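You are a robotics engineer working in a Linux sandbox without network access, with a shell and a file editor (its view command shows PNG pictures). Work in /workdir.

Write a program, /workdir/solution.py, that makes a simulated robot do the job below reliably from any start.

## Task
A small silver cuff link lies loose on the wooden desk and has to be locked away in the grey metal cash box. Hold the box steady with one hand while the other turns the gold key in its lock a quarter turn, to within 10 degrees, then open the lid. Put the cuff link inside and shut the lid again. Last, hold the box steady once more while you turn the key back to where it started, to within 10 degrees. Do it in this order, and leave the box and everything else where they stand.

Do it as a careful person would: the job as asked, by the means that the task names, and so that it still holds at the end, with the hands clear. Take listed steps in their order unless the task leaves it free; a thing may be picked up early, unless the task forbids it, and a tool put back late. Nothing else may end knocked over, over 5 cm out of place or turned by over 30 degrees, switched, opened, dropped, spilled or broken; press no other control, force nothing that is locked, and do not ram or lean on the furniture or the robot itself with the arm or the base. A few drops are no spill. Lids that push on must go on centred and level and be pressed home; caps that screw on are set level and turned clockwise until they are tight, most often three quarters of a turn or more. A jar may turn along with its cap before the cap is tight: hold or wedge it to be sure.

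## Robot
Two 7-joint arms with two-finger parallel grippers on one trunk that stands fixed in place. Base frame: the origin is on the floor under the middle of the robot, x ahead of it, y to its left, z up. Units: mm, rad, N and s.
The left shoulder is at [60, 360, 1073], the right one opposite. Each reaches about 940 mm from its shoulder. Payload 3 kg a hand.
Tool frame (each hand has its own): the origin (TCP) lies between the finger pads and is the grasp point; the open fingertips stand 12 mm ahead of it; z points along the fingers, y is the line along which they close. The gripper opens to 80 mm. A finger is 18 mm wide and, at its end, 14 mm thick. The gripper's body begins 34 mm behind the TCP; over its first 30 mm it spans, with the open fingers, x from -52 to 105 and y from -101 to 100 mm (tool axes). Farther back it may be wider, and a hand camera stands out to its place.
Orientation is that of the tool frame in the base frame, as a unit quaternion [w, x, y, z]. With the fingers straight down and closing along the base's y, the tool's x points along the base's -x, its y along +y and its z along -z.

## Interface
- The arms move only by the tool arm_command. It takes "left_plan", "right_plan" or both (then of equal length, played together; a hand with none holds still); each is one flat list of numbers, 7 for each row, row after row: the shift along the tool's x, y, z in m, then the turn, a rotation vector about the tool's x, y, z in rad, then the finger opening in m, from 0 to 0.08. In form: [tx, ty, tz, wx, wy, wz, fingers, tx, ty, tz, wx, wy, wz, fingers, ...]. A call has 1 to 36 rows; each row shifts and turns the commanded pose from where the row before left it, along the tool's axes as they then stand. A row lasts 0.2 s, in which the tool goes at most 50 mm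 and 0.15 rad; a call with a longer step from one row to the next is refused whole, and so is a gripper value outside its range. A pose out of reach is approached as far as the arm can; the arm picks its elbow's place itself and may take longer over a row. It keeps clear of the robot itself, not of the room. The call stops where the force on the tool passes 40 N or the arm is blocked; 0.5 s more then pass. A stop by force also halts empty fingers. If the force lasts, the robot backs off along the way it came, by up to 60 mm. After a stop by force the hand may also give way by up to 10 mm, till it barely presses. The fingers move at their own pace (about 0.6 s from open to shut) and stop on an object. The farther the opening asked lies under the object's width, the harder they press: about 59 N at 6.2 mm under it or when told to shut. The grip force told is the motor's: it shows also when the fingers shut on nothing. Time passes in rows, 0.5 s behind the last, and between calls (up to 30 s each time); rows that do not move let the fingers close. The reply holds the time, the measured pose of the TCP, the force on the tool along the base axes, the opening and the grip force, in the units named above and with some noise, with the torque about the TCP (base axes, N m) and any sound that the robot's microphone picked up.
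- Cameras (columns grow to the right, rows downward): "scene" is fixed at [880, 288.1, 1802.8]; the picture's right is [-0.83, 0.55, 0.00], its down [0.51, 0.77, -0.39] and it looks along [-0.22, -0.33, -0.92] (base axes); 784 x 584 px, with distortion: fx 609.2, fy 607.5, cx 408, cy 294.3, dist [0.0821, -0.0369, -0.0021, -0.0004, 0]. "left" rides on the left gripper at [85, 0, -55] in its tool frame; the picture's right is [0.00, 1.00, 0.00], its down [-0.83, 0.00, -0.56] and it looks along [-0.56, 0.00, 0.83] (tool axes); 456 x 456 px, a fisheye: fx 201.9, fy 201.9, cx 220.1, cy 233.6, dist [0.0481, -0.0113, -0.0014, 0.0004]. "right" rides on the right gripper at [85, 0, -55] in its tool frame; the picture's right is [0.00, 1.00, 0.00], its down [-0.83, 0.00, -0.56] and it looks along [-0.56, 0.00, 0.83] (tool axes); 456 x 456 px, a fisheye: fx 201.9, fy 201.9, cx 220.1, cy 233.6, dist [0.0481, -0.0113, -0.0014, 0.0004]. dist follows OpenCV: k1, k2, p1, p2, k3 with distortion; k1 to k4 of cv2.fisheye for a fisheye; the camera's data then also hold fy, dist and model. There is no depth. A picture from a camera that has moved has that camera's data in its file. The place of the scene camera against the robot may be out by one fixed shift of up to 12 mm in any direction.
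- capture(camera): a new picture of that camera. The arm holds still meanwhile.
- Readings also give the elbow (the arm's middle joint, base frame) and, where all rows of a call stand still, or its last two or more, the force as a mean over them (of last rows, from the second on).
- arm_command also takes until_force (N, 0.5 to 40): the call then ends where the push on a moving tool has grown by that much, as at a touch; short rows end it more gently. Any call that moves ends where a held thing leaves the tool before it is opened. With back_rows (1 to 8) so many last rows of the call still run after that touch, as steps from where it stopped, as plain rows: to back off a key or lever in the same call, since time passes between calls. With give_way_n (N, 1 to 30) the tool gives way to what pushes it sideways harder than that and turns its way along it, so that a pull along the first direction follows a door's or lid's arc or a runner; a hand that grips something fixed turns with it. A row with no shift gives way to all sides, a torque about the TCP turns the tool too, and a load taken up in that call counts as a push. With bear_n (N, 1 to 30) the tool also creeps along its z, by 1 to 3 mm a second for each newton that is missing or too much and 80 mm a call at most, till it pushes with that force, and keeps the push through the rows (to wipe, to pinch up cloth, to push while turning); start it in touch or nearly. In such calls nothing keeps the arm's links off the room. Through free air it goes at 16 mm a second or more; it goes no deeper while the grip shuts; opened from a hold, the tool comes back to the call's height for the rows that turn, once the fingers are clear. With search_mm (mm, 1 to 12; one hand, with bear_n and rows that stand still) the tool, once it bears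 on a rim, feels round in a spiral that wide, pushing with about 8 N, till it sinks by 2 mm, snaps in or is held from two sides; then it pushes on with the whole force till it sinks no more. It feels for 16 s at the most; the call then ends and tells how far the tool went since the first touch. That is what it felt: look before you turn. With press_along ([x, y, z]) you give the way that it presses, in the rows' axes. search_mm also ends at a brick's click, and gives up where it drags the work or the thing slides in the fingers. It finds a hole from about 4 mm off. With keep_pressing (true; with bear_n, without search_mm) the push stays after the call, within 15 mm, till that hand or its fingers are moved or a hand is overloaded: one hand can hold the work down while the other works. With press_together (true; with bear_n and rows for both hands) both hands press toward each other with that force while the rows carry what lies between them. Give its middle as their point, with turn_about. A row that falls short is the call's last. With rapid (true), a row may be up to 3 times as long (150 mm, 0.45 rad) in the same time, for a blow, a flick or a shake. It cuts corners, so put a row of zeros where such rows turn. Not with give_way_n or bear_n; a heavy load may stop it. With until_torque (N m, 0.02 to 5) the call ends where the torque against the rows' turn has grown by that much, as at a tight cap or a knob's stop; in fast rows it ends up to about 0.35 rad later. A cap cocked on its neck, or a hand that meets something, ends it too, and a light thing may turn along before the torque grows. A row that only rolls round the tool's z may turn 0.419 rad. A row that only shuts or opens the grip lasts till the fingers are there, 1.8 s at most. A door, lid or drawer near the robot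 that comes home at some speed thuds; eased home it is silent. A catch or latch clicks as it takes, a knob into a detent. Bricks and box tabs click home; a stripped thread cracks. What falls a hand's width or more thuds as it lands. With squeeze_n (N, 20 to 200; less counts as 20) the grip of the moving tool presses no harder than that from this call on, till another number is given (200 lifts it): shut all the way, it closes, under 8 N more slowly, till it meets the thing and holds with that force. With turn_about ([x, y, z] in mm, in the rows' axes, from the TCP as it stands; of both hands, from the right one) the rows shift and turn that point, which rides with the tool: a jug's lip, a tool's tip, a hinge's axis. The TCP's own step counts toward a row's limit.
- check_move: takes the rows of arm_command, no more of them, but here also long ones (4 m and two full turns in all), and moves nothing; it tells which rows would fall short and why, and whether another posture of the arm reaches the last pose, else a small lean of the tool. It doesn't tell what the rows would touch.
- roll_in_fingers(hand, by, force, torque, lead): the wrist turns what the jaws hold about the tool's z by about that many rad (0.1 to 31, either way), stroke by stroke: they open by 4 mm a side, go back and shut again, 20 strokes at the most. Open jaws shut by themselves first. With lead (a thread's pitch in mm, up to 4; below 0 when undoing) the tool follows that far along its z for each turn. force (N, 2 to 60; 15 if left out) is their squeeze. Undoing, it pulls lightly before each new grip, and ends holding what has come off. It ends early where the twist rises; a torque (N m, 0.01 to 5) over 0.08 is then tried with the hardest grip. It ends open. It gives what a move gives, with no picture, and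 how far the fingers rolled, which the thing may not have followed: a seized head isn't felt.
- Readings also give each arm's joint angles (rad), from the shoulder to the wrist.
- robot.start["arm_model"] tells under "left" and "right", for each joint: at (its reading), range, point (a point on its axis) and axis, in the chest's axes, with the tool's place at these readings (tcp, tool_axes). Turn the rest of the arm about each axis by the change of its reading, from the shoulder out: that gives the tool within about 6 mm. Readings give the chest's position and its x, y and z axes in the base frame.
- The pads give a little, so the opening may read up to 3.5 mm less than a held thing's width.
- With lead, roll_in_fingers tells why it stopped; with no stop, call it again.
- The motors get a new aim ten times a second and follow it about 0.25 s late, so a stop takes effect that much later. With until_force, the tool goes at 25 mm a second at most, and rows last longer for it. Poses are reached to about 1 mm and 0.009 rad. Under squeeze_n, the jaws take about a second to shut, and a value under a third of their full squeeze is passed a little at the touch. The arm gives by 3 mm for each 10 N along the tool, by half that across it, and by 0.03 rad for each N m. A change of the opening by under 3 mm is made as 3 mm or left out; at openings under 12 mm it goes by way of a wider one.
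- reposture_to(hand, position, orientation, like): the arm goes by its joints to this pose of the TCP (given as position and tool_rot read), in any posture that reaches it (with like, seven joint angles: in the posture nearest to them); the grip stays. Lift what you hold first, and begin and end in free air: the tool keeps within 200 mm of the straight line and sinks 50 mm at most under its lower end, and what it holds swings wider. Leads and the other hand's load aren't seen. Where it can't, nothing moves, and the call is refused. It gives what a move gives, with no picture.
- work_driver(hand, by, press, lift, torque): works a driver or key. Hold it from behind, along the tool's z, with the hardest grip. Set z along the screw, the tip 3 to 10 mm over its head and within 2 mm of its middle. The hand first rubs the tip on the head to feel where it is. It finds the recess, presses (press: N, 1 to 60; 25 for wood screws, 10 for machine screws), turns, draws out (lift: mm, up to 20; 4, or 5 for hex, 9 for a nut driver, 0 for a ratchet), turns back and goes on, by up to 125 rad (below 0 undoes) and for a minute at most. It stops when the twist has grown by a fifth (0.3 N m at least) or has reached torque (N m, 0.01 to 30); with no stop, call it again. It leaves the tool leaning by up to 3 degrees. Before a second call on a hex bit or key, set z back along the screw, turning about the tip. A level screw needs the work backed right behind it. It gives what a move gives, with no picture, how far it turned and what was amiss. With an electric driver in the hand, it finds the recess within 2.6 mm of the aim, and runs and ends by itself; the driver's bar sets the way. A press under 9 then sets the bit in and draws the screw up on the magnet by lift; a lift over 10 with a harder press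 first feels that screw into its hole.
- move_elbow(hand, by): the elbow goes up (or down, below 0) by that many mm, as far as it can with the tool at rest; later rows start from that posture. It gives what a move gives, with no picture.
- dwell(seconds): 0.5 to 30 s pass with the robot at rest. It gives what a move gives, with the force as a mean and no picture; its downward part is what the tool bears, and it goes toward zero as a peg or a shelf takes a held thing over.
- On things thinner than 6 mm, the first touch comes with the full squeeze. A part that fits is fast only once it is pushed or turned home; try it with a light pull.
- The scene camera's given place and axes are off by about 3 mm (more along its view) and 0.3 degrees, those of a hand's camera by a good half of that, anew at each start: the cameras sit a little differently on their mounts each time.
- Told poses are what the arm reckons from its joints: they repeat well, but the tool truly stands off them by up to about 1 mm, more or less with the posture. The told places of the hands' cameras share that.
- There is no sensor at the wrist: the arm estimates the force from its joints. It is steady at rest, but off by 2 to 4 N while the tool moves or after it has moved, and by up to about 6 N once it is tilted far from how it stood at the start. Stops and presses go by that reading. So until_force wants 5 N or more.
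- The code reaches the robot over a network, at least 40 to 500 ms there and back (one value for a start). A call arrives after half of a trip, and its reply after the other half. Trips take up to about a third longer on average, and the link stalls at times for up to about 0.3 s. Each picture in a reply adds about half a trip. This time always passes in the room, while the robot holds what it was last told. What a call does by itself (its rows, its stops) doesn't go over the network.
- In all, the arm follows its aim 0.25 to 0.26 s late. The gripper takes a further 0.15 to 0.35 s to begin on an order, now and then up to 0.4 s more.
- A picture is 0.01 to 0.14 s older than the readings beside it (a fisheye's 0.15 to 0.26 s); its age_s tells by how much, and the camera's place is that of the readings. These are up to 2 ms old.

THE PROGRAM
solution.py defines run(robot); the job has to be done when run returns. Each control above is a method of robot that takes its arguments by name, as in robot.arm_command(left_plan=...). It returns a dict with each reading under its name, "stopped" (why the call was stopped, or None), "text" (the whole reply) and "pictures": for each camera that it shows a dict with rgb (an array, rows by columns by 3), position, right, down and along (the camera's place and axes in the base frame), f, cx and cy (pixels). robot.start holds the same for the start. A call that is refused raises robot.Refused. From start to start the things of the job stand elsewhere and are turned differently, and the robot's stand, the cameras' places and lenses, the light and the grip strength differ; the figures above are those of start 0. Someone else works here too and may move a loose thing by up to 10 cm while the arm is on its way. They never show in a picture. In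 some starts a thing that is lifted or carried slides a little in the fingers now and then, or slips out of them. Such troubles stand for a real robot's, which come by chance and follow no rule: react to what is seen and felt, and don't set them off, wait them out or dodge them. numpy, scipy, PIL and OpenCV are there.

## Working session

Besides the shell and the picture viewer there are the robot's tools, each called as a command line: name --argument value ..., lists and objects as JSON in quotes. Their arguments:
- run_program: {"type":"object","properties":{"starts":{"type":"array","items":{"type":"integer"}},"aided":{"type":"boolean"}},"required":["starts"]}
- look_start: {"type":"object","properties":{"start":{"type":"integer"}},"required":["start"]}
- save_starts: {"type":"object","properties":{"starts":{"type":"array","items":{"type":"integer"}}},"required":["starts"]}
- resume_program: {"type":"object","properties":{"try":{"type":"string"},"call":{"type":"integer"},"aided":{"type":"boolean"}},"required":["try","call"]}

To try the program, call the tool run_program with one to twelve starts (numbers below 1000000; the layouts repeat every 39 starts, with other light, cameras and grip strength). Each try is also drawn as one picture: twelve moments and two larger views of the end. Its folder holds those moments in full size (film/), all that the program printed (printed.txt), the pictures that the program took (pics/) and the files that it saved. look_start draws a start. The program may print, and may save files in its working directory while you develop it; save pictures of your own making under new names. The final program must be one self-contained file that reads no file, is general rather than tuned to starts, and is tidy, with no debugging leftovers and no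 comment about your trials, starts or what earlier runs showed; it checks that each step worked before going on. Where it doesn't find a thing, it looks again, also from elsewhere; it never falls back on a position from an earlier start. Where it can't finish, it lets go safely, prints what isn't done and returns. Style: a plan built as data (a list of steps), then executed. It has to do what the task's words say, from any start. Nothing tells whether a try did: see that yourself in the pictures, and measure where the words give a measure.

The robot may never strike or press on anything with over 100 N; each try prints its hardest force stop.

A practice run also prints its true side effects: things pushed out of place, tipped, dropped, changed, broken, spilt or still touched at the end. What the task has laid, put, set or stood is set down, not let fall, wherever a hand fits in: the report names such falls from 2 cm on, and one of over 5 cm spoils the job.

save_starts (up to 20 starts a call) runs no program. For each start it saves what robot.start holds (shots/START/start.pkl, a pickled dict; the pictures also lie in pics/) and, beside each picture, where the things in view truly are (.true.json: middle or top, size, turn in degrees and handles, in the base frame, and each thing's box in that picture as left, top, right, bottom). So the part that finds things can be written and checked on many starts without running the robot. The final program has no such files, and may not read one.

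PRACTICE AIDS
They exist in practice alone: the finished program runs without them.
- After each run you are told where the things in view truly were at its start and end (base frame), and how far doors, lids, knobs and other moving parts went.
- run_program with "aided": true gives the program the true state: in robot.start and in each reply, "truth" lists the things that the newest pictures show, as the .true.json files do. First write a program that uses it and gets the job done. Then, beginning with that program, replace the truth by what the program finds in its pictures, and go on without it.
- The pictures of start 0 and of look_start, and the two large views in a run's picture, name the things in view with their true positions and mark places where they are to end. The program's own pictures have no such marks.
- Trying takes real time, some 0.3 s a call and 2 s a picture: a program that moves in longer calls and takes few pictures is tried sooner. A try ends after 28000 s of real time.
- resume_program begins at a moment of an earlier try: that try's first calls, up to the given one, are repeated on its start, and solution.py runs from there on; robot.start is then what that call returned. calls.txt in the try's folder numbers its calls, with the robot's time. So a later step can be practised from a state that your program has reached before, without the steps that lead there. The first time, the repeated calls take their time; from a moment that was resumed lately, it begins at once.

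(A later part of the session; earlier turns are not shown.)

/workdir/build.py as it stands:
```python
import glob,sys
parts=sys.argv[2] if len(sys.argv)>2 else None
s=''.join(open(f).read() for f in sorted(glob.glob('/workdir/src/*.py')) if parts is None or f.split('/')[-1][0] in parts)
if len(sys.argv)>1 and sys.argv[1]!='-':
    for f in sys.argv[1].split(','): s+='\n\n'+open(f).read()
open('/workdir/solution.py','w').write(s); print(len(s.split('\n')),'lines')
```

```bash
cd /workdir; cat src/i_job.py
```

```text
# ---------------------------------------------------------------- the job

LOCKED, UNLOCKED = 0.0, 90.0
KEY_THERE, KEY_NEAR = 4.5, 6.5      # degrees from its goal; the second does where the key will go no farther
FORCE_STOP = 40.0                   # the robot stops a move at this force; presses stay below it
AHEAD = np.array([750, 100, DESK])  # the middle of the stretch of desk that is searched
HANDY = 810.0                       # up to this x the arms reach straight down to the desk
OUTWARD = {"left": 1, "right": -1}


class Worker:
    """What is known of the desk, and the ways of getting about and looking that all steps use."""

    def __init__(self, robot):
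        self.robot, self.hands = robot, Hands(robot)
        self.planner = Planner(self.hands.arms, lambda points: np.full(points.shape[:-1], 1e3))
        self.mounts, self.scene_shift, self.views = {}, np.zeros(3), []
        self.box, self.lid = None, 0.0

    def solids(self, hand, desk=True):
        """What a hand has to keep clear of, besides the room."""
        things = [] if self.box is None else box_solids(self.box, self.lid) + [desk_solid(self.box)] * desk
        return things + self.hands.solids(OTHER[hand])

    def go(self, hand, poses, step=8.0, **options):
        stop = self.hands.move(hand, poses, step, **options)
        if stop:
            raise Trouble(f"the {hand} hand was stopped: {stop}")

    def travel(self, hand, tool, posture=None):
        """Goes through free air to a pose. A posture that it does not get to is not chosen again in this step."""
        arm, shunned = self.hands.arms[hand], self.planner.shunned[hand]
        posture = arm.solve(tool[None])[0][0] if posture is None else posture
        shunned.append(posture)
        route = self.planner.route(hand, self.hands.joints(hand), posture, self.solids(hand))
        if route is None:
            raise Trouble(f"there is no free way for the {hand} arm")
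        stages = [q for a, b in zip(route, route[1:]) for q in np.linspace(a, b, int(np.abs(b - a).max()) + 2)[1:]]
        for q, there in zip(stages, [arm.tool_at(q) for q in stages[:-1]] + [tool]):
            stop = self.hands.reposture(hand, there, q)
            if stop:
                raise Trouble(f"the {hand} arm was stopped on its way: {stop}")
        shunned.pop()

    def retreat(self, hand):
        """Draws a hand back from whatever it is close to, in the direction that leaves most room."""
        tool, posture, solids = self.hands.tool(hand), self.hands.joints(hand), self.solids(hand)
        if self.planner.gaps(hand, posture[None], solids)[0] < 10:
            ways = [EZ, *(turn(EZ, heading) @ EX / 2 + EZ / 2 - tool[:3, 2] for heading in range(0, 360, 90))]
            paths = np.array([between(tool, shifted(tool, 40 * way), 9, 1) for way in [-tool[:3, 2], *unit(ways)]])
            postures, good = self.hands.arms[hand].follow(paths, np.tile(posture, (len(paths), 1)))
            gaps = self.planner.gaps(hand, postures.reshape(-1, 7), solids).reshape(len(paths), -1)
            self.hands.move(hand, paths[(3 * gaps.min(1) + gaps.mean(1) + 100 * good).argmax()], 6)

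    def approach(self, way):
        if abs(self.hands.asked[way.hand] - way.opening) > 1:
            self.hands.grip(way.hand, way.opening)
        self.travel(way.hand, way.path[0], way.postures[0])

    def go_back(self, way):
        """Goes back along a way, from wherever the hand is on it, to where it took hold."""
        nearest = np.linalg.norm((way.path[1:-1] - self.hands.tool(way.hand))[:, :3, 3], axis=1).argmin()
        self.hands.move(way.hand, way.path[nearest + 1:0:-1], 6)

    def park(self, *hands):
        for hand in hands:
            home = pose((400, 330 * OUTWARD[hand], 1150), pointing(-EZ, -EX))
            if np.linalg.norm(self.hands.tool(hand)[:3, 3] - home[:3, 3]) > 10:
                self.travel(hand, home)

    def shot(self, hand):
        self.hands.rest(hand, 1)
        return self.robot.capture(camera=hand)["pictures"][hand]

    def picture(self, hand):
        data = self.shot(hand)
        return Picture(data, self.hands.tool(hand) @ self.mounts[hand], self.hands.width(hand))

    def scene(self):
        data = self.robot.capture(camera="scene")["pictures"]["scene"]
        return Picture(data, shifted(told_frame(data), self.scene_shift))

    def look(self, hands, target, sides, far, within=50):
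        """Pictures of a target from about the given sides and distance, each by the hand that gets there best."""
        pictures = []
        for side in sides:
            ways = [self.planner.look(hand, target, side, far, self.solids(hand), within) for hand in hands]
            if any(ways):
                way = min(filter(None, ways), key=lambda way: way.cost)
                self.park(*(hand for hand in hands if hand != way.hand))
                self.approach(way)
                pictures.append(self.picture(way.hand))
        return pictures


class Job(Worker):
    """The steps. Each checks its own work, and raises Trouble where that fails."""

    def __init__(self, robot):
        super().__init__(robot)
        self.stand = None                           # where the box was found
        self.key, self.failed = None, []            # the key's angle if it is known; kinds of strokes that have failed
        self.hold = self.free_force = None          # the way of the hand that steadies the box; its reading in free air
        self.swing, self.holds_lid = None, False    # the way to swing the lid
        self.link, self.guesses = None, []          # where the link lies if that is known, and where it may lie
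        self.place = None                           # the way to set the link down

    # -------- looking round

    def survey(self):
        """Draws both hands back, and takes five pictures with each, to find the box and what is in the way."""
        hands, points, views = self.hands, [], []
        axes = turn(EY, -40) @ pointing(-EZ, -EX)
        right, down, _ = (axes @ LENS_AXES).T
        stands = {hand: pose((430, 235 * OUTWARD[hand], 1190), axes) for hand in HANDS}
        for hand in HANDS:
            hands.grip(hand, WIDE_OPEN)
            self.travel(hand, stands[hand])
        for hand in HANDS:
            shots, tools = [], []
            for by in (right, down, -right, -down, 0 * down):
                self.go(hand, [shifted(stands[hand], 65 * by)], 40)
                shots.append(self.shot(hand))
                tools.append(hands.tool(hand))
            self.mounts[hand] = camera_mount(shots, tools[-1])
            views.append([Picture(data, tool @ self.mounts[hand], WIDE_OPEN) for data, tool in zip(shots, tools)])
            found = stereo_points(views[-1][-1:] + views[-1][:-1])
            points.append(found[distance(found, hands.solids(OTHER[hand])) > 50])
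        middles, scene = [pictures[-1] for pictures in views], self.scene()
        fits = [fit_box(middles, guess, 12) for guess in box_guesses(middles + [scene], 2)]
        self.box = fits[int(fits[1][1] > fits[0][1] + 0.08)][0]
        if self.box[:3, 0] @ self.box[:3, 3] > 0:
            self.box = self.box @ HALF_TURN
        self.scene_shift += (self.box - fit_box([scene], self.box, 14)[0])[:3, 3]
        points = np.vstack(points)
        outline = [block(self.box, (-FRONT - 12, -SIDE, 0), (FRONT + 12, SIDE, BAR_TOP))]
        self.planner.room = Room(points[distance(points, outline) > 22])
        spots = [spot for pictures in views for spot in self.spots(pictures, AHEAD, (300, 650), 2.5)]
        self.guesses = [place for _, place in sorted(spots, key=lambda spot: -spot[0])]
        self.views, self.stand = middles, self.box
        self.park(*HANDS)

    def read_key(self, hands):
        """Looks at the box's front, corrects the box's pose, and tells the key's angle, or None if no key shows."""
        sides = [self.box[:3, :3] @ (1, side, 0.85) for side in (-0.65, 0.65)]
        pictures = self.look(hands, carry(self.box, KEY), sides, 130)
        if not pictures:
            return None
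        box, fit = fit_box(pictures, self.box, 9)
        if fit > 0.38:
            self.box = box
        angle, fit, aside = fit_key(pictures, self.box)
        if fit < 0.43:
            return None
        self.box = self.box @ pose(aside * EY)
        return float(np.clip(angle, LOCKED, UNLOCKED))

    def find_key(self):
        """Looks for the key on both long sides of the box; if it is on neither, the box is looked for anew."""
        self.release()
        for _ in range(2):
            self.key = self.read_key(HANDS)
            if self.key is not None:
                return
            self.box = self.box @ HALF_TURN
        self.park(*HANDS)
        self.survey()
        raise Trouble("no key was to be seen on the box")

    def spots(self, pictures, centre, half, step):
        def bare(points):
            room = self.planner.room
            return (distance(points, body_solids(self.box)) > 6) & (room(points) > 12) & (room.margin(points) > -60)

        return link_spots(pictures, centre, half, step, bare)

    def scan(self, hands, centre, far):
        """Spots round a centre that look like the link from three sides."""
        pictures = self.look(hands, centre, [EZ + 0.45 * side for side in (EY, -EX, -EY)], far, 24)
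        return self.spots(pictures, centre, 0.7 * far, far / 160) if len(pictures) > 2 else []

    def find_link(self, hands=HANDS):
        """Looks closely at the likely spots; if the link is at none, looks over the desk from elsewhere for more."""
        areas = self.guesses[:1] + [np.array([720, y, DESK]) for y in (350, 0, -300)]
        for area in [None, *areas]:
            guesses = self.guesses if area is None else [place for _, place in self.scan(hands, area, 380)]
            found = []
            for guess in guesses[:3]:
                if not found or max(found, key=lambda spot: spot[0])[0] < 0.25:
                    found += self.scan(hands, guess, 190)
            if any(likeness > 0.1 for likeness, _ in found):
                self.link = max(found, key=lambda spot: spot[0])[1]
                return
        raise Trouble("the cuff link is not to be seen")

    # -------- the key

    def steady(self, way):
        """Sets a hand's open fingertips on the lid."""
        hands, hand = self.hands, way.hand
        self.approach(way)
        self.go(hand, [shifted(way.path[1], 8 * EZ)], 10)
        self.hold, self.free_force = way, hands.force(hand)
        hands.nudge(hand, -16 * EZ, 2, until_force=6)
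        hands.bear(hand, -15 * EZ, self.free_force, 4)
        if not -10 < (hands.tool(hand) - way.path[1])[2, 3] < 4:
            raise Trouble("the shut lid is not where the hand feels for it")

    def release(self):
        if self.hold:
            way, self.hold = self.hold, None
            self.hands.bear(way.hand, -4 * EZ, self.free_force)
            self.hands.nudge(way.hand, 15 * EZ, 5)
            self.hands.move(way.hand, [way.path[0]])

    def pinch(self, way):
        hands, hand = self.hands, way.hand
        first, last, lean, flip = way.detail.rolls
        hands.bear(self.hold.hand, -18 * EZ, self.free_force)
        self.go(hand, [way.path[1] @ pose(-6 * EZ)], 6)
        self.go(hand, [way.path[1]], 3)
        hands.grip(hand, 0)
        hands.rest(hand)
        if first != last:
            rolls = np.linspace(first, last, abs(last - first) // 5 + 1)[1:]
            hands.move(hand, [self.box @ pinch_tool(roll, lean, flip) for roll in rolls], 5)
        hands.grip(hand, way.opening)
        self.go(hand, [way.path[3]], 6)

    def press(self, way):
        """Presses harder and harder till the finger has gone the whole way. The other hand leans against it.

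        The press ends early if the finger slips aside, or if the box begins to tip or slide and takes that hand along.
        """
        hands, hand, holder = self.hands, way.hand, self.hold.hand
        push, aim = self.box[:3, :3] @ way.detail.push, self.box[:3, :3] @ way.detail.aim
        hands.bear(holder, -31 * EZ - 12 * aim * [1, 1, 0], self.free_force)
        self.go(hand, [way.path[1] @ pose(-6 * EZ)], 6)
        self.go(hand, [way.path[1], shifted(way.path[1], 2 * push)], 3)
        zero, held, key = hands.force(hand), hands.tool(holder), carry(self.box, KEY)
        for _ in range(24):
            force, spare = zero - hands.force(hand), FORCE_STOP - 1 - np.linalg.norm(hands.force(hand))
            past = carry(hands.tool(hand) @ inverse(way.path[2]), key) - key
            taken = (hands.tool(holder) - held)[:3, 3]
            if spare < 2 or past @ push > force @ push / 9 - 1 or np.linalg.norm(np.cross(past, push)) > 7.5:
                break
            if taken[2] > 0.45 or np.linalg.norm(taken) > 3:
                break
            missing = aim * (max(force @ aim, 0) + min(0.65 * spare, 7 if aim[2] < 0.2 else 4)) - force
            if hands.nudge(hand, 0.38 * missing / max(1, np.linalg.norm(missing) / 9), 2.5):
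                break
        hands.bear(hand, 0 * EZ, zero, 6)
        hands.nudge(hand, -3 * push, 3)
        hands.bear(holder, -18 * EZ, self.free_force, 3)
        self.go(hand, [way.path[3]], 6)

    def turn_key(self, goal):
        """Stroke after stroke, with the other hand on the lid, till the key is seen to stand at the goal."""
        for _ in range(14):
            if self.key is None:
                self.find_key()
            before, sense, way = self.key, np.sign(goal - self.key), None
            if abs(goal - before) > (KEY_NEAR if self.failed else KEY_THERE):
                way, hold = self.planner.key(self.box, before, goal, self.hold, self.failed)
            if way is None:
                if abs(goal - before) > KEY_NEAR:
                    raise Trouble("no arm reaches the key")
                self.failed = []
                self.release()
                return self.park(*HANDS)
            drift = inverse(self.stand) @ self.box
            if np.linalg.norm(drift[:3, 3]) > 35 or abs(drift[1, 0]) > np.sin(np.radians(20)):
                raise Trouble("the box slides before the key turns")
            self.key, self.failed = None, self.failed + way.detail.kinds
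            if not self.hold or (self.hold.hand, self.hold.detail) != (hold.hand, hold.detail):
                self.release()
                self.park(way.hand)
                self.steady(hold)
            self.approach(way)
            if way.detail.push is None:
                self.pinch(way)
            else:
                self.press(way)
            self.key = self.read_key([way.hand])
            if self.key is not None and sense * (self.key - before) >= 6:
                del self.failed[-len(way.detail.kinds):]
        raise Trouble("the key does not turn far enough")

    # -------- the lid

    def read_lid(self, hand):
        side = self.box[:3, 0] * 0.3 - unit(self.box[:3, 3] * [1, 1, 0]) + EZ
        pictures = self.look([hand], carry(self.box, (-30, 0, 100)), [side], 330) + [self.scene()]
        angle, self.box = fit_lid(pictures, self.box)
        return angle

    def take_lid(self, way):
        """Comes in along the first leg of a swing's path, and takes hold of the lid."""
        self.approach(way)
        self.go(way.hand, [shifted(way.path[1], 10 * unit((way.path[0] - way.path[1])[:3, 3]))], 6)
        self.go(way.hand, [way.path[1]], 3)
        if way.detail.width:
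            self.hands.grip(way.hand, 0, way.detail.squeeze)
            self.hands.rest(way.hand)
            if abs(self.hands.width(way.hand) - way.detail.width) > 4.5:
                raise Trouble("the fingers missed the lid")
        self.holds_lid = True

    def lower_lid(self):
        way = self.swing
        self.go_back(way)
        self.hands.grip(way.hand, way.opening)
        self.lid, self.holds_lid = 0.0, False
        self.go(way.hand, [way.path[0]], 6)

    def open_lid(self):
        """Lays the lid back on its stop, or holds it up where no arm can do that. A new try begins at the key."""
        if self.lid or self.holds_lid:
            self.shut_lid()
        if self.key is None:
            self.turn_key(UNLOCKED)
        if self.link is None:
            self.find_link()
        way, angle, self.place, spot = self.planner.lid_and_link(self.box, [self.link, *self.spare_spots()])
        if way is None:
            raise Trouble("the arms do not reach the lid, the cuff link and the inside of the box in turn")
        if spot is not self.link:
            self.move_link(spot)
        self.swing, self.key = way, None
        self.park(OTHER[way.hand])
        self.take_lid(way)
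        self.go(way.hand, way.path[2:-1])
        self.lid = angle
        if angle == LID_STOP:
            self.hands.grip(way.hand, way.opening)
            self.holds_lid = False
            self.go(way.hand, [way.path[-1]], 4)
            self.park(OTHER[self.place.hand])
        if self.read_lid(self.place.hand) < angle - 20:
            self.lid = 0.0
            raise Trouble("the lid did not come up")

    def shut_lid(self):
        """Goes back along the way that opened the lid."""
        way = self.swing
        self.park(OTHER[way.hand])
        if self.lid == LID_STOP and not self.holds_lid:
            self.take_lid(way._replace(path=way.path[::-1], postures=way.postures[::-1]))
        if self.holds_lid:
            self.lower_lid()
        angle = self.read_lid(way.hand)
        if angle > 6:
            self.lid = LID_STOP if angle > LID_LEANS else angle
            raise Trouble("the lid is not shut")

    # -------- the cuff link

    def haul(self, way):
        """Takes the link by its top, carries it along a way and sets it down."""
        hands, hand = self.hands, way.hand
        spot, self.link, self.guesses = self.link, None, [self.link]
        self.approach(way)
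        self.go(hand, [way.path[1] @ pose(-25 * EZ)], 10)
        there = self.spots([self.picture(hand)], spot, 10, 1.0)
        if not there or there[0][0] < 0.08:
            raise Trouble("the cuff link has gone from its place")
        self.go(hand, [way.path[1]], 5)
        hands.grip(hand, 0)
        hands.rest(hand)
        if not 1 < hands.width(hand) < 30:
            raise Trouble("the fingers missed the cuff link")
        stop = hands.move(hand, [*way.path[2:-1], shifted(way.path[-1], 12 * EZ)], 12)
        self.guesses = [hands.tool(hand)[:3, 3] * [1, 1, 0] + DESK * EZ]
        hands.rest(hand, 4 if stop else 1)
        if hands.width(hand) < 1:
            raise Trouble("the cuff link has slipped from the fingers")
        if stop:
            self.planner.shunned[hand].append(way.postures[0])
            self.guesses = [spot]
            self.go_back(way)
            raise Trouble(f"the hand with the cuff link was stopped: {stop}")
        hands.move(hand, [shifted(way.path[-1], -EZ)], 3, until_force=7)
        hands.grip(hand, LINK_FREE)
        self.go(hand, [way.path[-2]])

    def spare_spots(self):
        """Free spots on the desk where the link could wait, the nearest to it first."""
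        def free(points):
            gap = np.minimum(distance(points, box_solids(self.box, LID_STOP)), self.planner.room(points))
            return (gap > 70) & (self.planner.room.margin(points) > 35) & (points[..., 0] < HANDY)

        spots = bare_spots(self.views, self.box[:3, 3], free)[:14]
        return sorted(spots, key=lambda spot: np.linalg.norm(spot - self.link))

    def move_link(self, spot):
        """Takes the link to a spot from which it can be put in the box once the lid is open."""
        for hand in HANDS:
            self.park(OTHER[hand])
            solids = self.solids(hand, desk=False)
            place = self.planner.desk_place(hand, spot, solids)
            way = place and self.planner.carry_link(place, self.link, self.box, solids)
            if way:
                self.haul(way)
                return self.find_link([hand])
        raise Trouble("no arm can take the cuff link out of the lid's way")

    def put_link(self):
        """If the link got away near the box, it is looked for inside as well as on the desk."""
        if not self.lid:
            self.open_lid()
        hand = self.place.hand
        if self.link is None and (distance(self.guesses, body_solids(self.box)) < 80).any():
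            pictures = self.look([hand], carry(self.box, (0, 0, RIM + 8)), [EZ + self.box[:3, 0] / 5], 210, 30)
            if any(link_inside(picture, self.box) for picture in pictures):
                return
        if self.link is None:
            self.find_link([hand])
        way = self.planner.carry_link(self.place, self.link, self.box, self.solids(hand, desk=False))
        if way is None:
            self.shut_lid()
            raise Trouble("the open lid was in the way")
        self.haul(way)

    # -------- the end

    def back_off(self):
        """Lets go of all but a raised lid, and draws the hands back from whatever they are at."""
        self.release()
        for hand in HANDS:
            if not (self.holds_lid and self.swing.hand == hand):
                if self.hands.asked[hand] < LINK_FREE:
                    self.hands.grip(hand, np.clip(self.hands.width(hand) + 14, LINK_FREE, WIDE_OPEN))
                self.retreat(hand)

    def clear_hands(self):
        if self.holds_lid:
            self.park(OTHER[self.swing.hand])
            self.lower_lid()
        self.park(*HANDS)


Step = collections.namedtuple("Step", "what action arguments tries")

CLEAR_HANDS = Step("clear the hands", Job.clear_hands, (), 2)
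PLAN = [
    Step("find the cash box", Job.survey, (), 2),
    Step("find the cuff link", Job.find_link, (), 2),
    Step("find the key", Job.find_key, (), 2),
    Step("turn the key a quarter turn", Job.turn_key, (UNLOCKED,), 4),
    Step("open the lid", Job.open_lid, (), 3),
    Step("put the cuff link in the box", Job.put_link, (), 6),
    Step("shut the lid", Job.shut_lid, (), 3),
    Step("find the key again", Job.find_key, (), 2),
    Step("turn the key back", Job.turn_key, (LOCKED,), 4),
    CLEAR_HANDS,
]


def attempt(job, step):
    job.planner.shunned.clear()
    for tries in range(step.tries):
        try:
            if tries:
                job.back_off()
            step.action(job, *step.arguments)
            return True
        except (Trouble, job.robot.Refused) as trouble:
            print(f"Trying to {step.what}: {trouble}")
    return False


def run(robot):
    job = Job(robot)
    for done, step in enumerate(PLAN):
        if not attempt(job, step):
            attempt(job, Step("let go", Job.back_off, (), 1))
            attempt(job, CLEAR_HANDS)
            print("Not done:", "; ".join(step.what for step in PLAN[done:]))
            return
    print("The cuff link is locked away.")
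```

```bash
cd /workdir; rm -rf src_bak6; cp -r src src_bak6; python3 build.py -; python3 -m pyflakes solution.py 2>&1 | head; grep -n "truth\|pickle\|open(" solution.py; python3 - <<'E'
import random
r=random.SystemRandom()
s=[r.randrange(100,1000000) for _ in range(10)]
print(s,[x%39 for x in s])
E
cat src/a_geom.py src/b_robot.py
```

```text
1740 lines
python3.13: No module named pyflakes
[234473, 83786, 136968, 499593, 243218, 867835, 157040, 942253, 599427, 320123] [5, 14, 0, 3, 14, 7, 26, 13, 36, 11]
"""Locks a cuff link away in a cash box, with two arms.

PLAN, at the end of the file, lists the steps, and run() carries them out. Above it stand, in this order: geometry, a
model of the robot, a model of the box with the moves that work its key and lid, the robot's commands, a planner that
picks among those moves, what is read from the pictures, and the steps themselves.

Lengths are in mm and forces in N. Joint angles are in rad, and other angles in degrees unless their name says so.
"""

import collections
import functools
import itertools

import cv2
import numpy as np
from scipy import ndimage
from scipy.spatial.transform import Rotation

HANDS = ("left", "right")
OTHER = dict(zip(HANDS, HANDS[::-1]))
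EX, EY, EZ = np.eye(3)


# ---------------------------------------------------------------- geometry

def unit(v):
    v = np.asarray(v, float)
    return v / np.linalg.norm(v, axis=-1, keepdims=True)


def turn(axis, degrees):
    """Rotation matrix about an axis, or several for several angles."""
    return Rotation.from_rotvec(np.multiply.outer(np.radians(degrees), unit(axis))).as_matrix()


def pose(position=(0, 0, 0), axes=np.eye(3)):
    """A 4 x 4 pose, or an array of them."""
    out = np.zeros((*np.broadcast_shapes(np.shape(position)[:-1], axes.shape[:-2]), 4, 4))
    out[..., :3, :3], out[..., :3, 3], out[..., 3, 3] = axes, position, 1
    return out


def pointing(z, x):
    """Axes with the given z, and with x as near to the given one as may be."""
    z = unit(z)
    x = unit(x - z * np.dot(x, z))
    return np.column_stack([x, np.cross(z, x), z])


def shifted(frame, by):
    return pose(frame[..., :3, 3] + by, frame[..., :3, :3])


def carry(frame, points):
    """Points of a frame, told in its parent's axes."""
    return np.asarray(points, float) @ frame[:3, :3].T + frame[:3, 3]


def inverse(frame):
    return pose(-frame[:3, :3].T @ frame[:3, 3], frame[:3, :3].T)


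def between(a, b, step, radians):
    """Poses from a (left out) to b, at most a step and an angle apart."""
    shift = b[:3, 3] - a[:3, 3]
    spin = Rotation.from_matrix(a[:3, :3].T @ b[:3, :3]).as_rotvec()
    n = max(1, int(np.ceil(max(np.linalg.norm(shift) / step, np.linalg.norm(spin) / radians))))
    return [pose(a[:3, 3] + shift * k, a[:3, :3] @ Rotation.from_rotvec(spin * k).as_matrix())
            for k in np.arange(1, n + 1) / n]


def along(poses, step, radians):
    """The same for a whole path."""
    return [p for a, b in zip(poses, poses[1:]) for p in between(a, b, step, radians)]


def block(frame, low, high, rounding=0.0):
    """A solid: a cuboid with rounded edges, between two corners given in a frame."""
    low, high = np.asarray(low, float), np.asarray(high, float)
    return carry(frame, (low + high) / 2), frame[:3, :3], (high - low) / 2 - rounding, rounding


def ball(centre, radius):
    return np.asarray(centre, float), np.eye(3), np.zeros(3), radius


def distance(points, solids):
    """Signed distance from each point to the nearest solid."""
    points = np.asarray(points, np.float32)
    flat = points.reshape(-1, 3).T
    best = np.full(flat.shape[1], 1e4, np.float32)
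    for centre, axes, half, rounding in solids:
        d = np.abs(np.float32(axes.T) @ flat - np.float32(axes.T @ centre)[:, None]) - np.float32(half)[:, None]
        inside = np.minimum(d.max(0), 0)
        np.maximum(d, 0, out=d)
        np.minimum(best, np.sqrt((d * d).sum(0)) + inside - np.float32(rounding), out=best)
    return best.reshape(points.shape[:-1])


# ---------------------------------------------------------------- the robot's body

FINGER_TIP = 12.0       # the fingers end this far ahead of the TCP
FINGER_WIDE = 18.0
WIDE_OPEN = 80.0
LENS = np.array([85.0, 0.0, -55.0])
LENS_AXES = np.array([[0, 1, 0], [-0.827, 0, -0.562], [-0.562, 0, 0.827]]).T


def outline(corners, step):
    """Points along a closed polygon."""
    corners = np.asarray(corners, float)
    return np.vstack([np.linspace(a, b, int(np.linalg.norm(b - a) / step) + 1, endpoint=False)
                      for a, b in zip(corners, np.roll(corners, -1, 0))])


def ring(x0, x1, y0, y1, z, step):
    return outline([(x0, y0, z), (x1, y0, z), (x1, y1, z), (x0, y1, z)], step)


PALM = np.vstack([
    ring(-17, 17, -94, 94, -34, 14), ring(-20, 20, -101, 101, -44, 20), ring(-26, 26, -102, 102, -62, 30),
    ring(-32, 32, -104, 104, -85, 30), ring(-28, 28, -104, 104, -118, 45),
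    ring(-52, -27, -17, 17, -43, 14), ring(-52, -27, -17, 17, -78, 26),
    outline([(92, -18, -45), (106, -18, -57), (106, 18, -57), (92, 18, -45)], 14),
    ring(72, 94, -18, 18, -76, 25), [(73, -18, -56), (73, 18, -56), (55, 0, -74)]])
FINGER = np.vstack([ring(-9, 9, 0, 14, 12, 5), ring(-9, 9, 0, 14, 4, 10), ring(-9, 9, 0, 14, -4, 10),
                    ring(-10, 10, 12, 20, -13, 11), ring(-11, 11, 10, 26, -22, 12)])


def finger_points(opening):
    one = FINGER + EY * opening / 2
    return np.vstack([one, one * [1, -1, 1]])


def hand_points(opening):
    return np.vstack([finger_points(opening), PALM])


WRIST, WRIST_RADIUS = np.array([(0, 0, -140), (0, 0, -185), (0, 0, -220), (0, 0, -248)], float), 52
HULL = np.vstack([finger_points(0)[::3], finger_points(WIDE_OPEN)[::3], PALM[::2]])


def hand_solids(tool, opening):
    wide = opening / 2 + 26
    return [block(tool, (-11, -wide, -34), (11, wide, 12)), block(tool, (-32, -104, -118), (32, 104, -34), 8),
            block(tool, (-52, -18, -90), (106, 18, -43))]


class Arm:
    """Kinematics of one arm, for many postures at once."""

    STRAIGHT = 0.55     # the elbow is kept bent by at least this much
    EASY = np.array([0.3, 0.5, 0.0, 1.5, 0.0, 0.9, -0.8])
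    STIFF = np.array([0.5, 0.3, 1.0, 0.0, 0.6, 0.3, 0.05])
    SWEEP = np.array([1, 1, 1, 1, 0.6, 0.6, 0.3])      # how far the hand moves with each joint, roughly
    RADII = np.array([80, 78, 68, 62, 58, 56, 58, 58, 50, 50, 50, 46, 30])

    def __init__(self, start, hand):
        model = start["arm_model"][hand]
        chest = pose(start["chest position"], np.array(start["chest axes"], float).T)
        self.at = np.array(model["at"], float)
        self.axes = unit(np.array(model["axis"], float) @ chest[:3, :3].T)
        self.points = carry(chest, model["point"])
        self.tool = chest @ pose(model["tcp"], np.array(model["tool_axes"], float).T)
        self.low, self.high = np.array(model["range"], float).T
        self.low[3] = self.STRAIGHT
        self.shoulder = self.points[0]
        elbow, wrist = self.points[3], self.points[4]
        forearm = unit(self.axes[4] * np.sign(self.axes[4] @ (wrist - elbow)))
        side = -1 if hand == "left" else 1
        cheek = side * self.axes[5]
        # balls that cover the arm: (the joint that carries the ball, its centre)
        self.balls = [(2, (self.points[2] + self.shoulder) / 2), (3, elbow), (3, wrist - 330 * forearm),
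                      (4, wrist - 240 * forearm), (4, wrist - 160 * forearm + 45 * cheek),
                      (4, wrist - 80 * forearm + 75 * cheek), (4, wrist + 75 * cheek), (5, wrist)]
        self.balls += [(6, centre) for centre in carry(self.tool, WRIST)]
        self.balls += [(6, carry(self.tool, (-48, -48 * side, -130)))]

    def chain(self, q):
        """Each joint's motion from the model's posture: rotations and shifts, summed from the shoulder out."""
        spin, shift, out = np.eye(3), np.zeros(3), []
        for i, angle in enumerate((q - self.at).T):
            k = np.cross(np.eye(3), self.axes[i])
            r = np.eye(3) + np.sin(angle)[:, None, None] * k + (1 - np.cos(angle))[:, None, None] * (k @ k)
            shift = shift + (spin @ (self.points[i] - r @ self.points[i])[..., None])[..., 0]
            spin = spin @ r
            out.append((spin, shift))
        return out

    def forward(self, q):
        """Tool positions, tool axes and Jacobians (m and rad)."""
        chain = self.chain(q)
        spin, shift = chain[-1]
        tcp = spin @ self.tool[:3, 3] + shift
        axes = np.stack([s @ a for (s, _), a in zip(chain, self.axes)], 1)
        points = np.stack([s @ p + t for (s, t), p in zip(chain, self.points)], 1)
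        jacobian = np.concatenate([np.cross(axes, (tcp[:, None] - points) / 1000), axes], 2)
        return tcp, spin @ self.tool[:3, :3], jacobian.transpose(0, 2, 1)

    def tool_at(self, q):
        tcp, axes, _ = self.forward(q[None])
        return pose(tcp[0], axes[0])

    def centres(self, q):
        chain = self.chain(q)
        return np.stack([chain[j][0] @ p + chain[j][1] for j, p in self.balls], 1)

    def solids(self, q, tool, opening):
        return [ball(c, r) for c, r in zip(self.centres(np.array([q]))[0], self.RADII)] + hand_solids(tool, opening)

    def descend(self, goals, q, rounds, ease):
        """Damped least squares toward the goals; returns the postures and whether each got there."""
        low, high = self.low + 0.06, self.high - 0.06
        weight = np.array([1, 1, 1, 0.3, 0.3, 0.3])
        for i in range(rounds + 1):
            tcp, axes, jacobian = self.forward(q)
            spin = Rotation.from_matrix(goals[:, :3, :3] @ axes.transpose(0, 2, 1)).as_rotvec()
            error = np.hstack([(goals[:, :3, 3] - tcp) / 1000, spin]) * weight
            if i == rounds:
                return q, np.linalg.norm(error, axis=1) < 1e-3
            jacobian = jacobian * weight[:, None]
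            push = (jacobian.transpose(0, 2, 1) @ error[..., None])[..., 0]
            free = ~(((q <= low) & (push < 0)) | ((q >= high) & (push > 0)))
            jacobian = jacobian * free[:, None, :]
            pull = self.STIFF * (self.EASY - q) + 3 * (np.clip(q, low + 0.4, high - 0.4) - q)
            pull = pull * free * (ease if i < rounds - 6 else 0)
            error = error - (jacobian @ pull[..., None])[..., 0]
            gram = jacobian @ jacobian.transpose(0, 2, 1) + 1e-4 * np.eye(6)
            step = pull + (jacobian.transpose(0, 2, 1) @ np.linalg.solve(gram, error[..., None]))[..., 0]
            q = np.clip(q + step / np.maximum(1, np.abs(step).max(1, keepdims=True) / 0.4), low, high)

    def strain(self, q):
        """How awkward postures are: far from the easy one, near a joint's end, or with elbow or wrist straight."""
        room = np.minimum(q - self.low, self.high - q)
        room[..., 5] = np.minimum(room[..., 5], np.abs(q[..., 5]))
        return 0.1 * (self.STIFF * (q - self.EASY) ** 2).sum(-1) + 10 * (np.maximum(0.4 - room, 0) ** 2).sum(-1)

    def in_reach(self, goals):
        """A quick test that rules out poses whose wrist would be too far from the shoulder."""
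        centre = carry(inverse(self.tool), self.points[4])
        offset = self.shoulder - goals[..., :3, 3] - goals[..., :3, 2] * centre[2]
        axial = (offset * goals[..., :3, 2]).sum(-1)
        radial = np.sqrt(np.maximum((offset ** 2).sum(-1) - axial ** 2, 0)) - np.hypot(*centre[:2])
        longest = np.linalg.norm(np.diff(self.points[[0, 3, 4]], axis=0), axis=1).sum()
        return np.hypot(axial, radial) < longest - 2

    def solve(self, goals):
        """The easiest posture for each goal, and whether there is one."""
        seeds = np.tile(self.EASY, (3, 1))
        seeds[:, 6] += [-2.0, 0.0, 2.0]
        q, ok = self.descend(np.repeat(goals, 3, 0), np.tile(seeds, (len(goals), 1)), 30, 0.2)
        pick = np.where(ok, self.strain(q), np.inf).reshape(-1, 3).argmin(1) + 3 * np.arange(len(goals))
        return q[pick], ok[pick]

    def follow(self, paths, q):
        """Postures along paths (path, pose) when each begins in posture q, and whether the whole path is reached."""
        out, good = [], np.ones(len(paths), bool)
        for k in range(paths.shape[1]):
            q, ok = self.descend(paths[:, k], q, 10, 0.1)
            out.append(q)
            good &= ok
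        return np.stack(out, 1), good
```

```bash
cd /workdir; cat src/c_box.py src/d_hands.py
```

```text
# ---------------------------------------------------------------- the cash box
# Box frame: the origin is on the desk under the box's middle, x points out of the front, z up.

FRONT, SIDE, RIM, TOP = 81.0, 125.0, 53.0, 83.5
HINGE = np.array([-88.0, 0.0, 54.0])
TAB_LOW, TAB_HIGH = np.array([FRONT, -35.0, 56.0]), np.array([90.0, 35.0, 65.0])
BAR_HALF, BAR_LONG, BAR_TOP = 4.0, 54.0, 92.0
KEY = np.array([98.0, 0.0, 33.0])       # the middle of the key's round bow
BOW, BOW_THICK = 11.0, 2.7
LID_FALLS, LID_LEANS, LID_STOP = 70.0, 92.0, 105.0      # by its weight it falls shut, or leans back on its stop
WALL = 4.5
HALF_TURN = pose(axes=turn(EZ, 180))


def lid_frame(angle):
    """The lid in the box frame."""
    axes = turn(-EY, angle)
    return pose(HINGE - axes @ HINGE, axes)


def key_way(angle):
    """The direction from the key's axis, by the angle from upright in the unlocking sense."""
    angle = np.radians(angle)
    return np.stack([0 * angle, np.sin(angle), np.cos(angle)], -1)


def body_solids(box):
    return [block(box, (-FRONT, -SIDE, -10), (FRONT, SIDE, RIM), 3), block(box, (FRONT, -10, 23), (85, 10, 43))]


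def lid_solids(box, angle):
    lid = box @ lid_frame(angle)
    return [block(lid, (-FRONT, -SIDE, RIM + 1), (FRONT, SIDE, TOP), 5), block(lid, TAB_LOW, TAB_HIGH),
            block(lid, (-BAR_HALF, -BAR_LONG, TOP - 5), (BAR_HALF, BAR_LONG, BAR_TOP), 3)]


def box_solids(box, angle=0.0):
    return body_solids(box) + lid_solids(box, angle) + [ball(carry(box, KEY), BOW)]


def desk_solid(box):
    return block(box, (-2000, -2000, -500), (2000, 2000, 0))


# There is no room above the desk to roll a hand through a quarter turn, so the key is turned in strokes:
# a pinch that rolls as far as it can, or a flat side of one finger pressed on the rim of the bow.
# A stroke has the kinds that it is of, tool poses in the box frame, and the key's angle after it. A pinch also has
# its rolls; a press has the normal of the pressing face (push) and the direction of its force (aim).

Stroke = collections.namedtuple("Stroke", "kinds path cost end rolls push aim", defaults=[None, None, 0 * EZ])

PINCH_OPEN = 34.0
HARDEST_PRESS, BOX_SLIDES = 36.0, 19.0      # the held box slides from this level push at the key on
FINGER_FACES = [("end", EZ, (0, 47, 12)), ("back", EY, (0, 54, 6)), ("pad", -EY, (0, 40, 6)),
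                ("flank", EX, (9, 47, 6)), ("flank", -EX, (-9, 47, 6))]       # name, normal and middle


def pinch_tool(roll, lean, flip, back=0.0):
    """The tool with its pads at the key's bow: rolled about the key's axis and leaning away from the box."""
    axes = turn(-EX, roll) @ turn(EY, lean) @ pointing(-EZ, flip * EX)
    return pose(KEY + 3 * EX - (4 + back) * axes[:, 2], axes)


def pinch_strokes(angle, goal):
    """Pinches that bring the key on. The jaws hold the bow by its rim, or they turn it flat between them."""
    sense, rolls, found = np.sign(goal - angle), range(-40, 41, 5), []
    for lean, flip in itertools.product(range(10, 61, 5), (-1, 1)):
        at = {roll: (pinch_tool(roll, lean, flip), pinch_tool(roll, lean, flip, 45)) for roll in rolls}
        for first, last in itertools.product(rolls, rolls):
            span, skew = sense * (last - first), (sense * (angle - first) - 85) % 180 + 85
            end = angle + sense * (span + (180 - skew) * (skew >= 135))
            slips = skew < 112 and skew - span < 78
            if span < 0 or skew > 186 or slips or sense * (end - angle) < 8 or (span and sense * (end - goal) > 10):
                continue
            cost = max(115 - skew, 0) / 7 + 0.5 if skew < 135 else (180 - skew) / 120
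            found.append(Stroke(["rim" if skew < 135 else "flat"], [*at[first][::-1], *at[last]], cost, end,
                                (first, last, lean, flip)))
    return found


def rim_point(angle, push):
    """The point of the bow that a flat face meets first."""
    normal = key_way(angle + 90)
    return KEY - BOW * unit(push - normal * (push @ normal)) - BOW_THICK / 2 * normal * np.sign(push @ normal)


def press_aim(angle, sense, push):
    """The direction within a finger's friction that turns the key hardest before the box slides; and that torque."""
    aims = turn(EX, np.arange(-15, 16, 3)) @ push
    sliding = np.hypot(*aims.T[:2]) + np.where(aims[:, 2] > 0, 0.8, 0.48) * aims[:, 2]
    forces = BOX_SLIDES / np.maximum(sliding, BOX_SLIDES / HARDEST_PRESS)
    torques = sense * forces * np.cross(aims, rim_point(angle, push) - KEY)[:, 0] / 1000
    return aims[torques.argmax()], torques.max()


def press_strokes(angle, goal, thorough, aside):
    """Presses that bring the key on: the bow turns until it lies nearly flat on the finger, or meets its flare.

    The thorough choice has finer steps, and also presses that turn only an easy key.
    With aside, the finger is set that far off the middle of its face, to gain reach.
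    """
    sense, found = np.sign(goal - angle), []
    aheads = (15, *range(18, 61, 3)) if thorough else (20, 25, 30, 35, 42, 50)
    tilts = (-16, -8, 0, 6, 13, 20, 28) if thorough else (-6, 0, 4, 8, 13)
    for ahead, side, tilt in itertools.product(aheads, (90, 270), tilts):
        push = key_way(angle + sense * ahead + side) * np.cos(np.radians(tilt)) - EX * np.sin(np.radians(tilt))
        rim, (aim, torque) = rim_point(angle, push), press_aim(angle, sense, push)
        begin = rim + max(4.5 - abs(tilt) / 6, 2) * unit(EX - push * push[0]) + aside - push * (aside @ push)
        cost = 1 + (max(0.37 - torque, 0) / 0.06) ** 2 + (max(ahead - 30, 0) / 16) ** 2 + (tilt / 16) ** 2
        cost += aside @ aside / 8
        kinds = ["press", *(limit for limit in (25, 35, 50) if ahead > limit), *["tilted"] * (tilt > 10)]
        spins = turn(push, np.arange(0, 360, 5 if thorough else 10)) @ pointing(push, EX)
        for (face, normal, middle), mirror in itertools.product(FINGER_FACES[:5 if thorough else 3], (1, -1)):
            axes = spins @ pointing(normal * [1, mirror, 1], np.roll(normal, 1)).T
            axes = axes[axes[:, 2, 2] < -0.1]
            gains = ahead - 9 - abs(tilt) / 12 - 22 * (face == "back") * (axes[..., 2] @ (rim - KEY) / BOW).clip(0)
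            touch = pose(begin - axes @ np.multiply(middle, [1, mirror, 1]), axes)
            near, pressed = shifted(touch, -5 * push), shifted(touch, ((KEY - begin) @ push + 1) * push)
            away = near @ pose(-45 * EZ)
            found += [Stroke([(face, side), *kinds], path, cost, angle + sense * gain, push=push, aim=aim)
                      for path, gain in zip(np.stack([away, near, pressed, away], 1), gains) if gain > 4]
    return found


# The lid is swung by its handle, with the hand turning along, or by the two ends of its tab, which can pivot
# between the pads. Short of where it would tip back, it can also rest by its tab on one fingertip.
# A swing has a tool pose for each of the lid's angles and, for a grip, the width of what is held and the squeeze.

Swing = collections.namedtuple("Swing", "path cost angles width squeeze")

HANDLE_OPEN = 36.0


def handle_swings(widest):
    angles, found = np.linspace(0, min(widest, LID_LEANS), 8), []
    for y, tilt, flip in itertools.product((-32, 0, 32), range(-50, 51, 10), (-1, 1)):
        axes = turn(EX, tilt) @ pointing(-EZ, flip * EY)
        grip = pose((0, y - 8 * axes[1, 2], TOP + 1 - (finger_points(0) @ axes[2]).min()), axes)
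        path = [lid_frame(angle) @ grip for angle in angles]
        found.append(Swing([path[0] @ pose(-45 * EZ), *path, path[-1] @ pose(-50 * (widest == LID_STOP) * EZ)],
                           (tilt / 45) ** 2, angles, 2 * BAR_HALF, 200))
    return found


def tab_swings(widest):
    """The pivot lies near that corner of the pads which would else run into the lid's front."""
    angles, found = np.linspace(0, min(widest, LID_STOP - 1), 10), []
    for first, last, flip in itertools.product(range(5, 66, 10), range(-85, 46, 10), (-1, 1)):
        turns = turn(-EY, np.linspace(first, last, len(angles))) @ pointing(-EX, flip * EZ)
        pivots = np.array([(x, 0, FINGER_TIP - 3.5) for x in range(-6, 7)])
        reaches = [-((FINGER - pivot) @ turns[:, 0].T).min() for pivot in pivots]
        pivot, reach = pivots[np.argmin(reaches)], min(reaches)
        if reach < 7:
            middle = np.array([FRONT + 0.5 + max(reach, 4.5), 0, (TAB_LOW[2] + TAB_HIGH[2]) / 2])
            path = [lid_frame(angle) @ pose(middle - axes @ pivot, axes) for angle, axes in zip(angles, turns)]
            away = shifted(path[-1], 40 * (widest == LID_STOP) * lid_frame(widest)[:3, 0])
            cost = 0.7 + max(reach - 4.5, 0) + ((first - last) / 70) ** 2
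            found.append(Swing([path[0] @ pose(-45 * EZ), *path, away], cost, angles, 2 * TAB_HIGH[1], 25))
    return found


def hook_swings(widest):
    """The lower finger of the open hand reaches under the tab, beside the key, as far as the lid's front."""
    angles, found = np.linspace(-1.5, widest, 9), []
    for side, first, last, slant, flip in itertools.product(
            (-1, 1), (18, 28, 40), (-45, -25, -5, 15), range(-45, 46, 15), (-1, 1)):
        path = []
        for angle in angles:
            pitch, aside = (np.interp(angle, (6, widest), ends) for ends in ((first, last), (slant / 2, slant)))
            axes = turn(-EY, pitch) @ turn(EZ, aside) @ pointing(-EX, flip * EY)
            pad = np.array([(x, -np.sign(axes[2, 1]) * WIDE_OPEN / 2, FINGER_TIP) for x in (-9, 9)]) @ axes.T
            under = np.array([FRONT + 1, 22 * side, TAB_LOW[2] - 8 * np.tan(np.radians(max(pitch, 0)))])
            path.append(lid_frame(angle) @ pose(under - (pad[:, 0].min(), pad[:, 1].mean(), pad[:, 2].min()), axes))
        cost = 3 + (slant / 40) ** 2 + ((first - 25) / 30) ** 2 + (last / 45) ** 2
        found.append(Swing([path[0] @ pose(-45 * EZ), *path, path[-1]], cost, angles, None, None))
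    return found


# ---------------------------------------------------------------- the cuff link

LINK_GRIP = 20.0        # the TCP's height over the surface on which the link stands
LINK_OPEN, LINK_FREE = 46.0, 30.0


def downward_axes(headings, tilts):
    """Tool axes that point down: all headings, upright and tilted to every side."""
    leans = [np.eye(3)] + [turn(turn(EZ, side) @ EX, tilt) for tilt in tilts for side in range(0, 360, 45)]
    return np.array([lean @ turn(EZ, heading) @ pointing(-EZ, EX) for lean in leans for heading in headings])


@functools.cache
def link_places():
    """Paths in the box frame that set the link down inside, and their costs."""
    points, paths, costs = hand_points(LINK_FREE), [], []
    spots = np.array([(x, y, WALL + LINK_GRIP)
                      for x in (-40, -20, 0, 25, 48, 58) for y in (-92, -65, -30, 0, 30, 65, 92)])
    for axes in downward_axes(range(0, 360, 15), (12, 24, 34, 45)):
        cloud = points @ axes.T + spots[:, None]
        inside = (np.abs(cloud[..., :2]) < [FRONT - 9, SIDE - 9]).all(2)
        for spot, lift in zip(spots, (np.where(inside, WALL + 2, RIM + 3) - cloud[..., 2]).max(1).clip(0)):
            if lift < 22:
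                paths.append([pose(spot + 70 * EZ, axes), pose(spot + lift * EZ, axes)])
                off_centre = (spot[0] / 70) ** 2 + (spot[1] / 130) ** 2
                costs.append((lift / 7) ** 2 + lift / 6 + 6 * (1 + axes[2, 2]) + off_centre)
    return np.array(paths), np.array(costs)


# ---------------------------------------------------------------- moving

class Trouble(Exception):
    """A step that did not work."""


class Hands:
    """The robot's commands and its latest readings, in poses of the base frame."""

    def __init__(self, robot):
        self.robot, self.now = robot, robot.start
        self.arms = {hand: Arm(robot.start, hand) for hand in HANDS}
        self.asked = {hand: min(self.width(hand), WIDE_OPEN) for hand in HANDS}

    def tool(self, hand):
        w, *xyz = self.now[hand + "_tool_rot"]
        return pose(self.now[hand + "_position"], Rotation.from_quat([*xyz, w]).as_matrix())

    def joints(self, hand):
        return np.array(self.now[hand + "_joint angles"], float)

    def force(self, hand):
        return np.array(self.now[hand + "_contact_force"], float)

    def width(self, hand):
        return float(self.now[hand + "_grip_width"])

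    def solids(self, hand):
        return self.arms[hand].solids(self.joints(hand), self.tool(hand), self.width(hand))

    def send(self, hand, steps, **options):
        """Runs steps (shift and turn in the tool's axes) and tells why they were stopped, if they were."""
        rows = [[*(step[:3] / 1000), *step[3:], self.asked[hand] / 1000] for step in np.asarray(steps, float)]
        for first in range(0, len(rows), 36):
            plan = [float(value) for row in rows[first:first + 36] for value in row]
            self.now = self.robot.arm_command(**{hand + "_plan": plan}, **options)
            if self.now["stopped"]:
                return self.now["stopped"]
        return None

    def move(self, hand, poses, step=10.0, radians=0.08, **options):
        """Follows poses in straight rows."""
        path = [self.tool(hand)]
        path += along(path + list(poses), step, radians)
        moves = [inverse(a) @ b for a, b in zip(path, path[1:])]
        return self.send(hand, [[*m[:3, 3], *Rotation.from_matrix(m[:3, :3]).as_rotvec()] for m in moves], **options)

    def nudge(self, hand, shift, step=10.0, **options):
        return self.move(hand, [shifted(self.tool(hand), shift)], step, **options)

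    def rest(self, hand, rows=2, **options):
        return self.send(hand, np.zeros((rows, 6)), **options)

    def grip(self, hand, opening, squeeze=200):
        self.asked[hand] = float(opening)
        self.rest(hand, 3, squeeze_n=squeeze)
        return self.width(hand)

    def bear(self, hand, force, zero, rounds=12):
        """Makes the hand push with a force; zero is the reading in free air. The arm is a soft spring."""
        for _ in range(rounds):
            missing = force - (zero - self.force(hand))
            if np.linalg.norm(missing) < 2.5:
                return True
            self.nudge(hand, 0.38 * missing / max(1, np.linalg.norm(missing) / 12), 2.5)
        return False

    def reposture(self, hand, tool, posture):
        x, y, z, w = Rotation.from_matrix(tool[:3, :3]).as_quat()
        self.now = self.robot.reposture_to(hand=hand, position=tool[:3, 3].tolist(), like=posture.tolist(),
                                           orientation=[float(w), float(x), float(y), float(z)])
        return self.now["stopped"]
```

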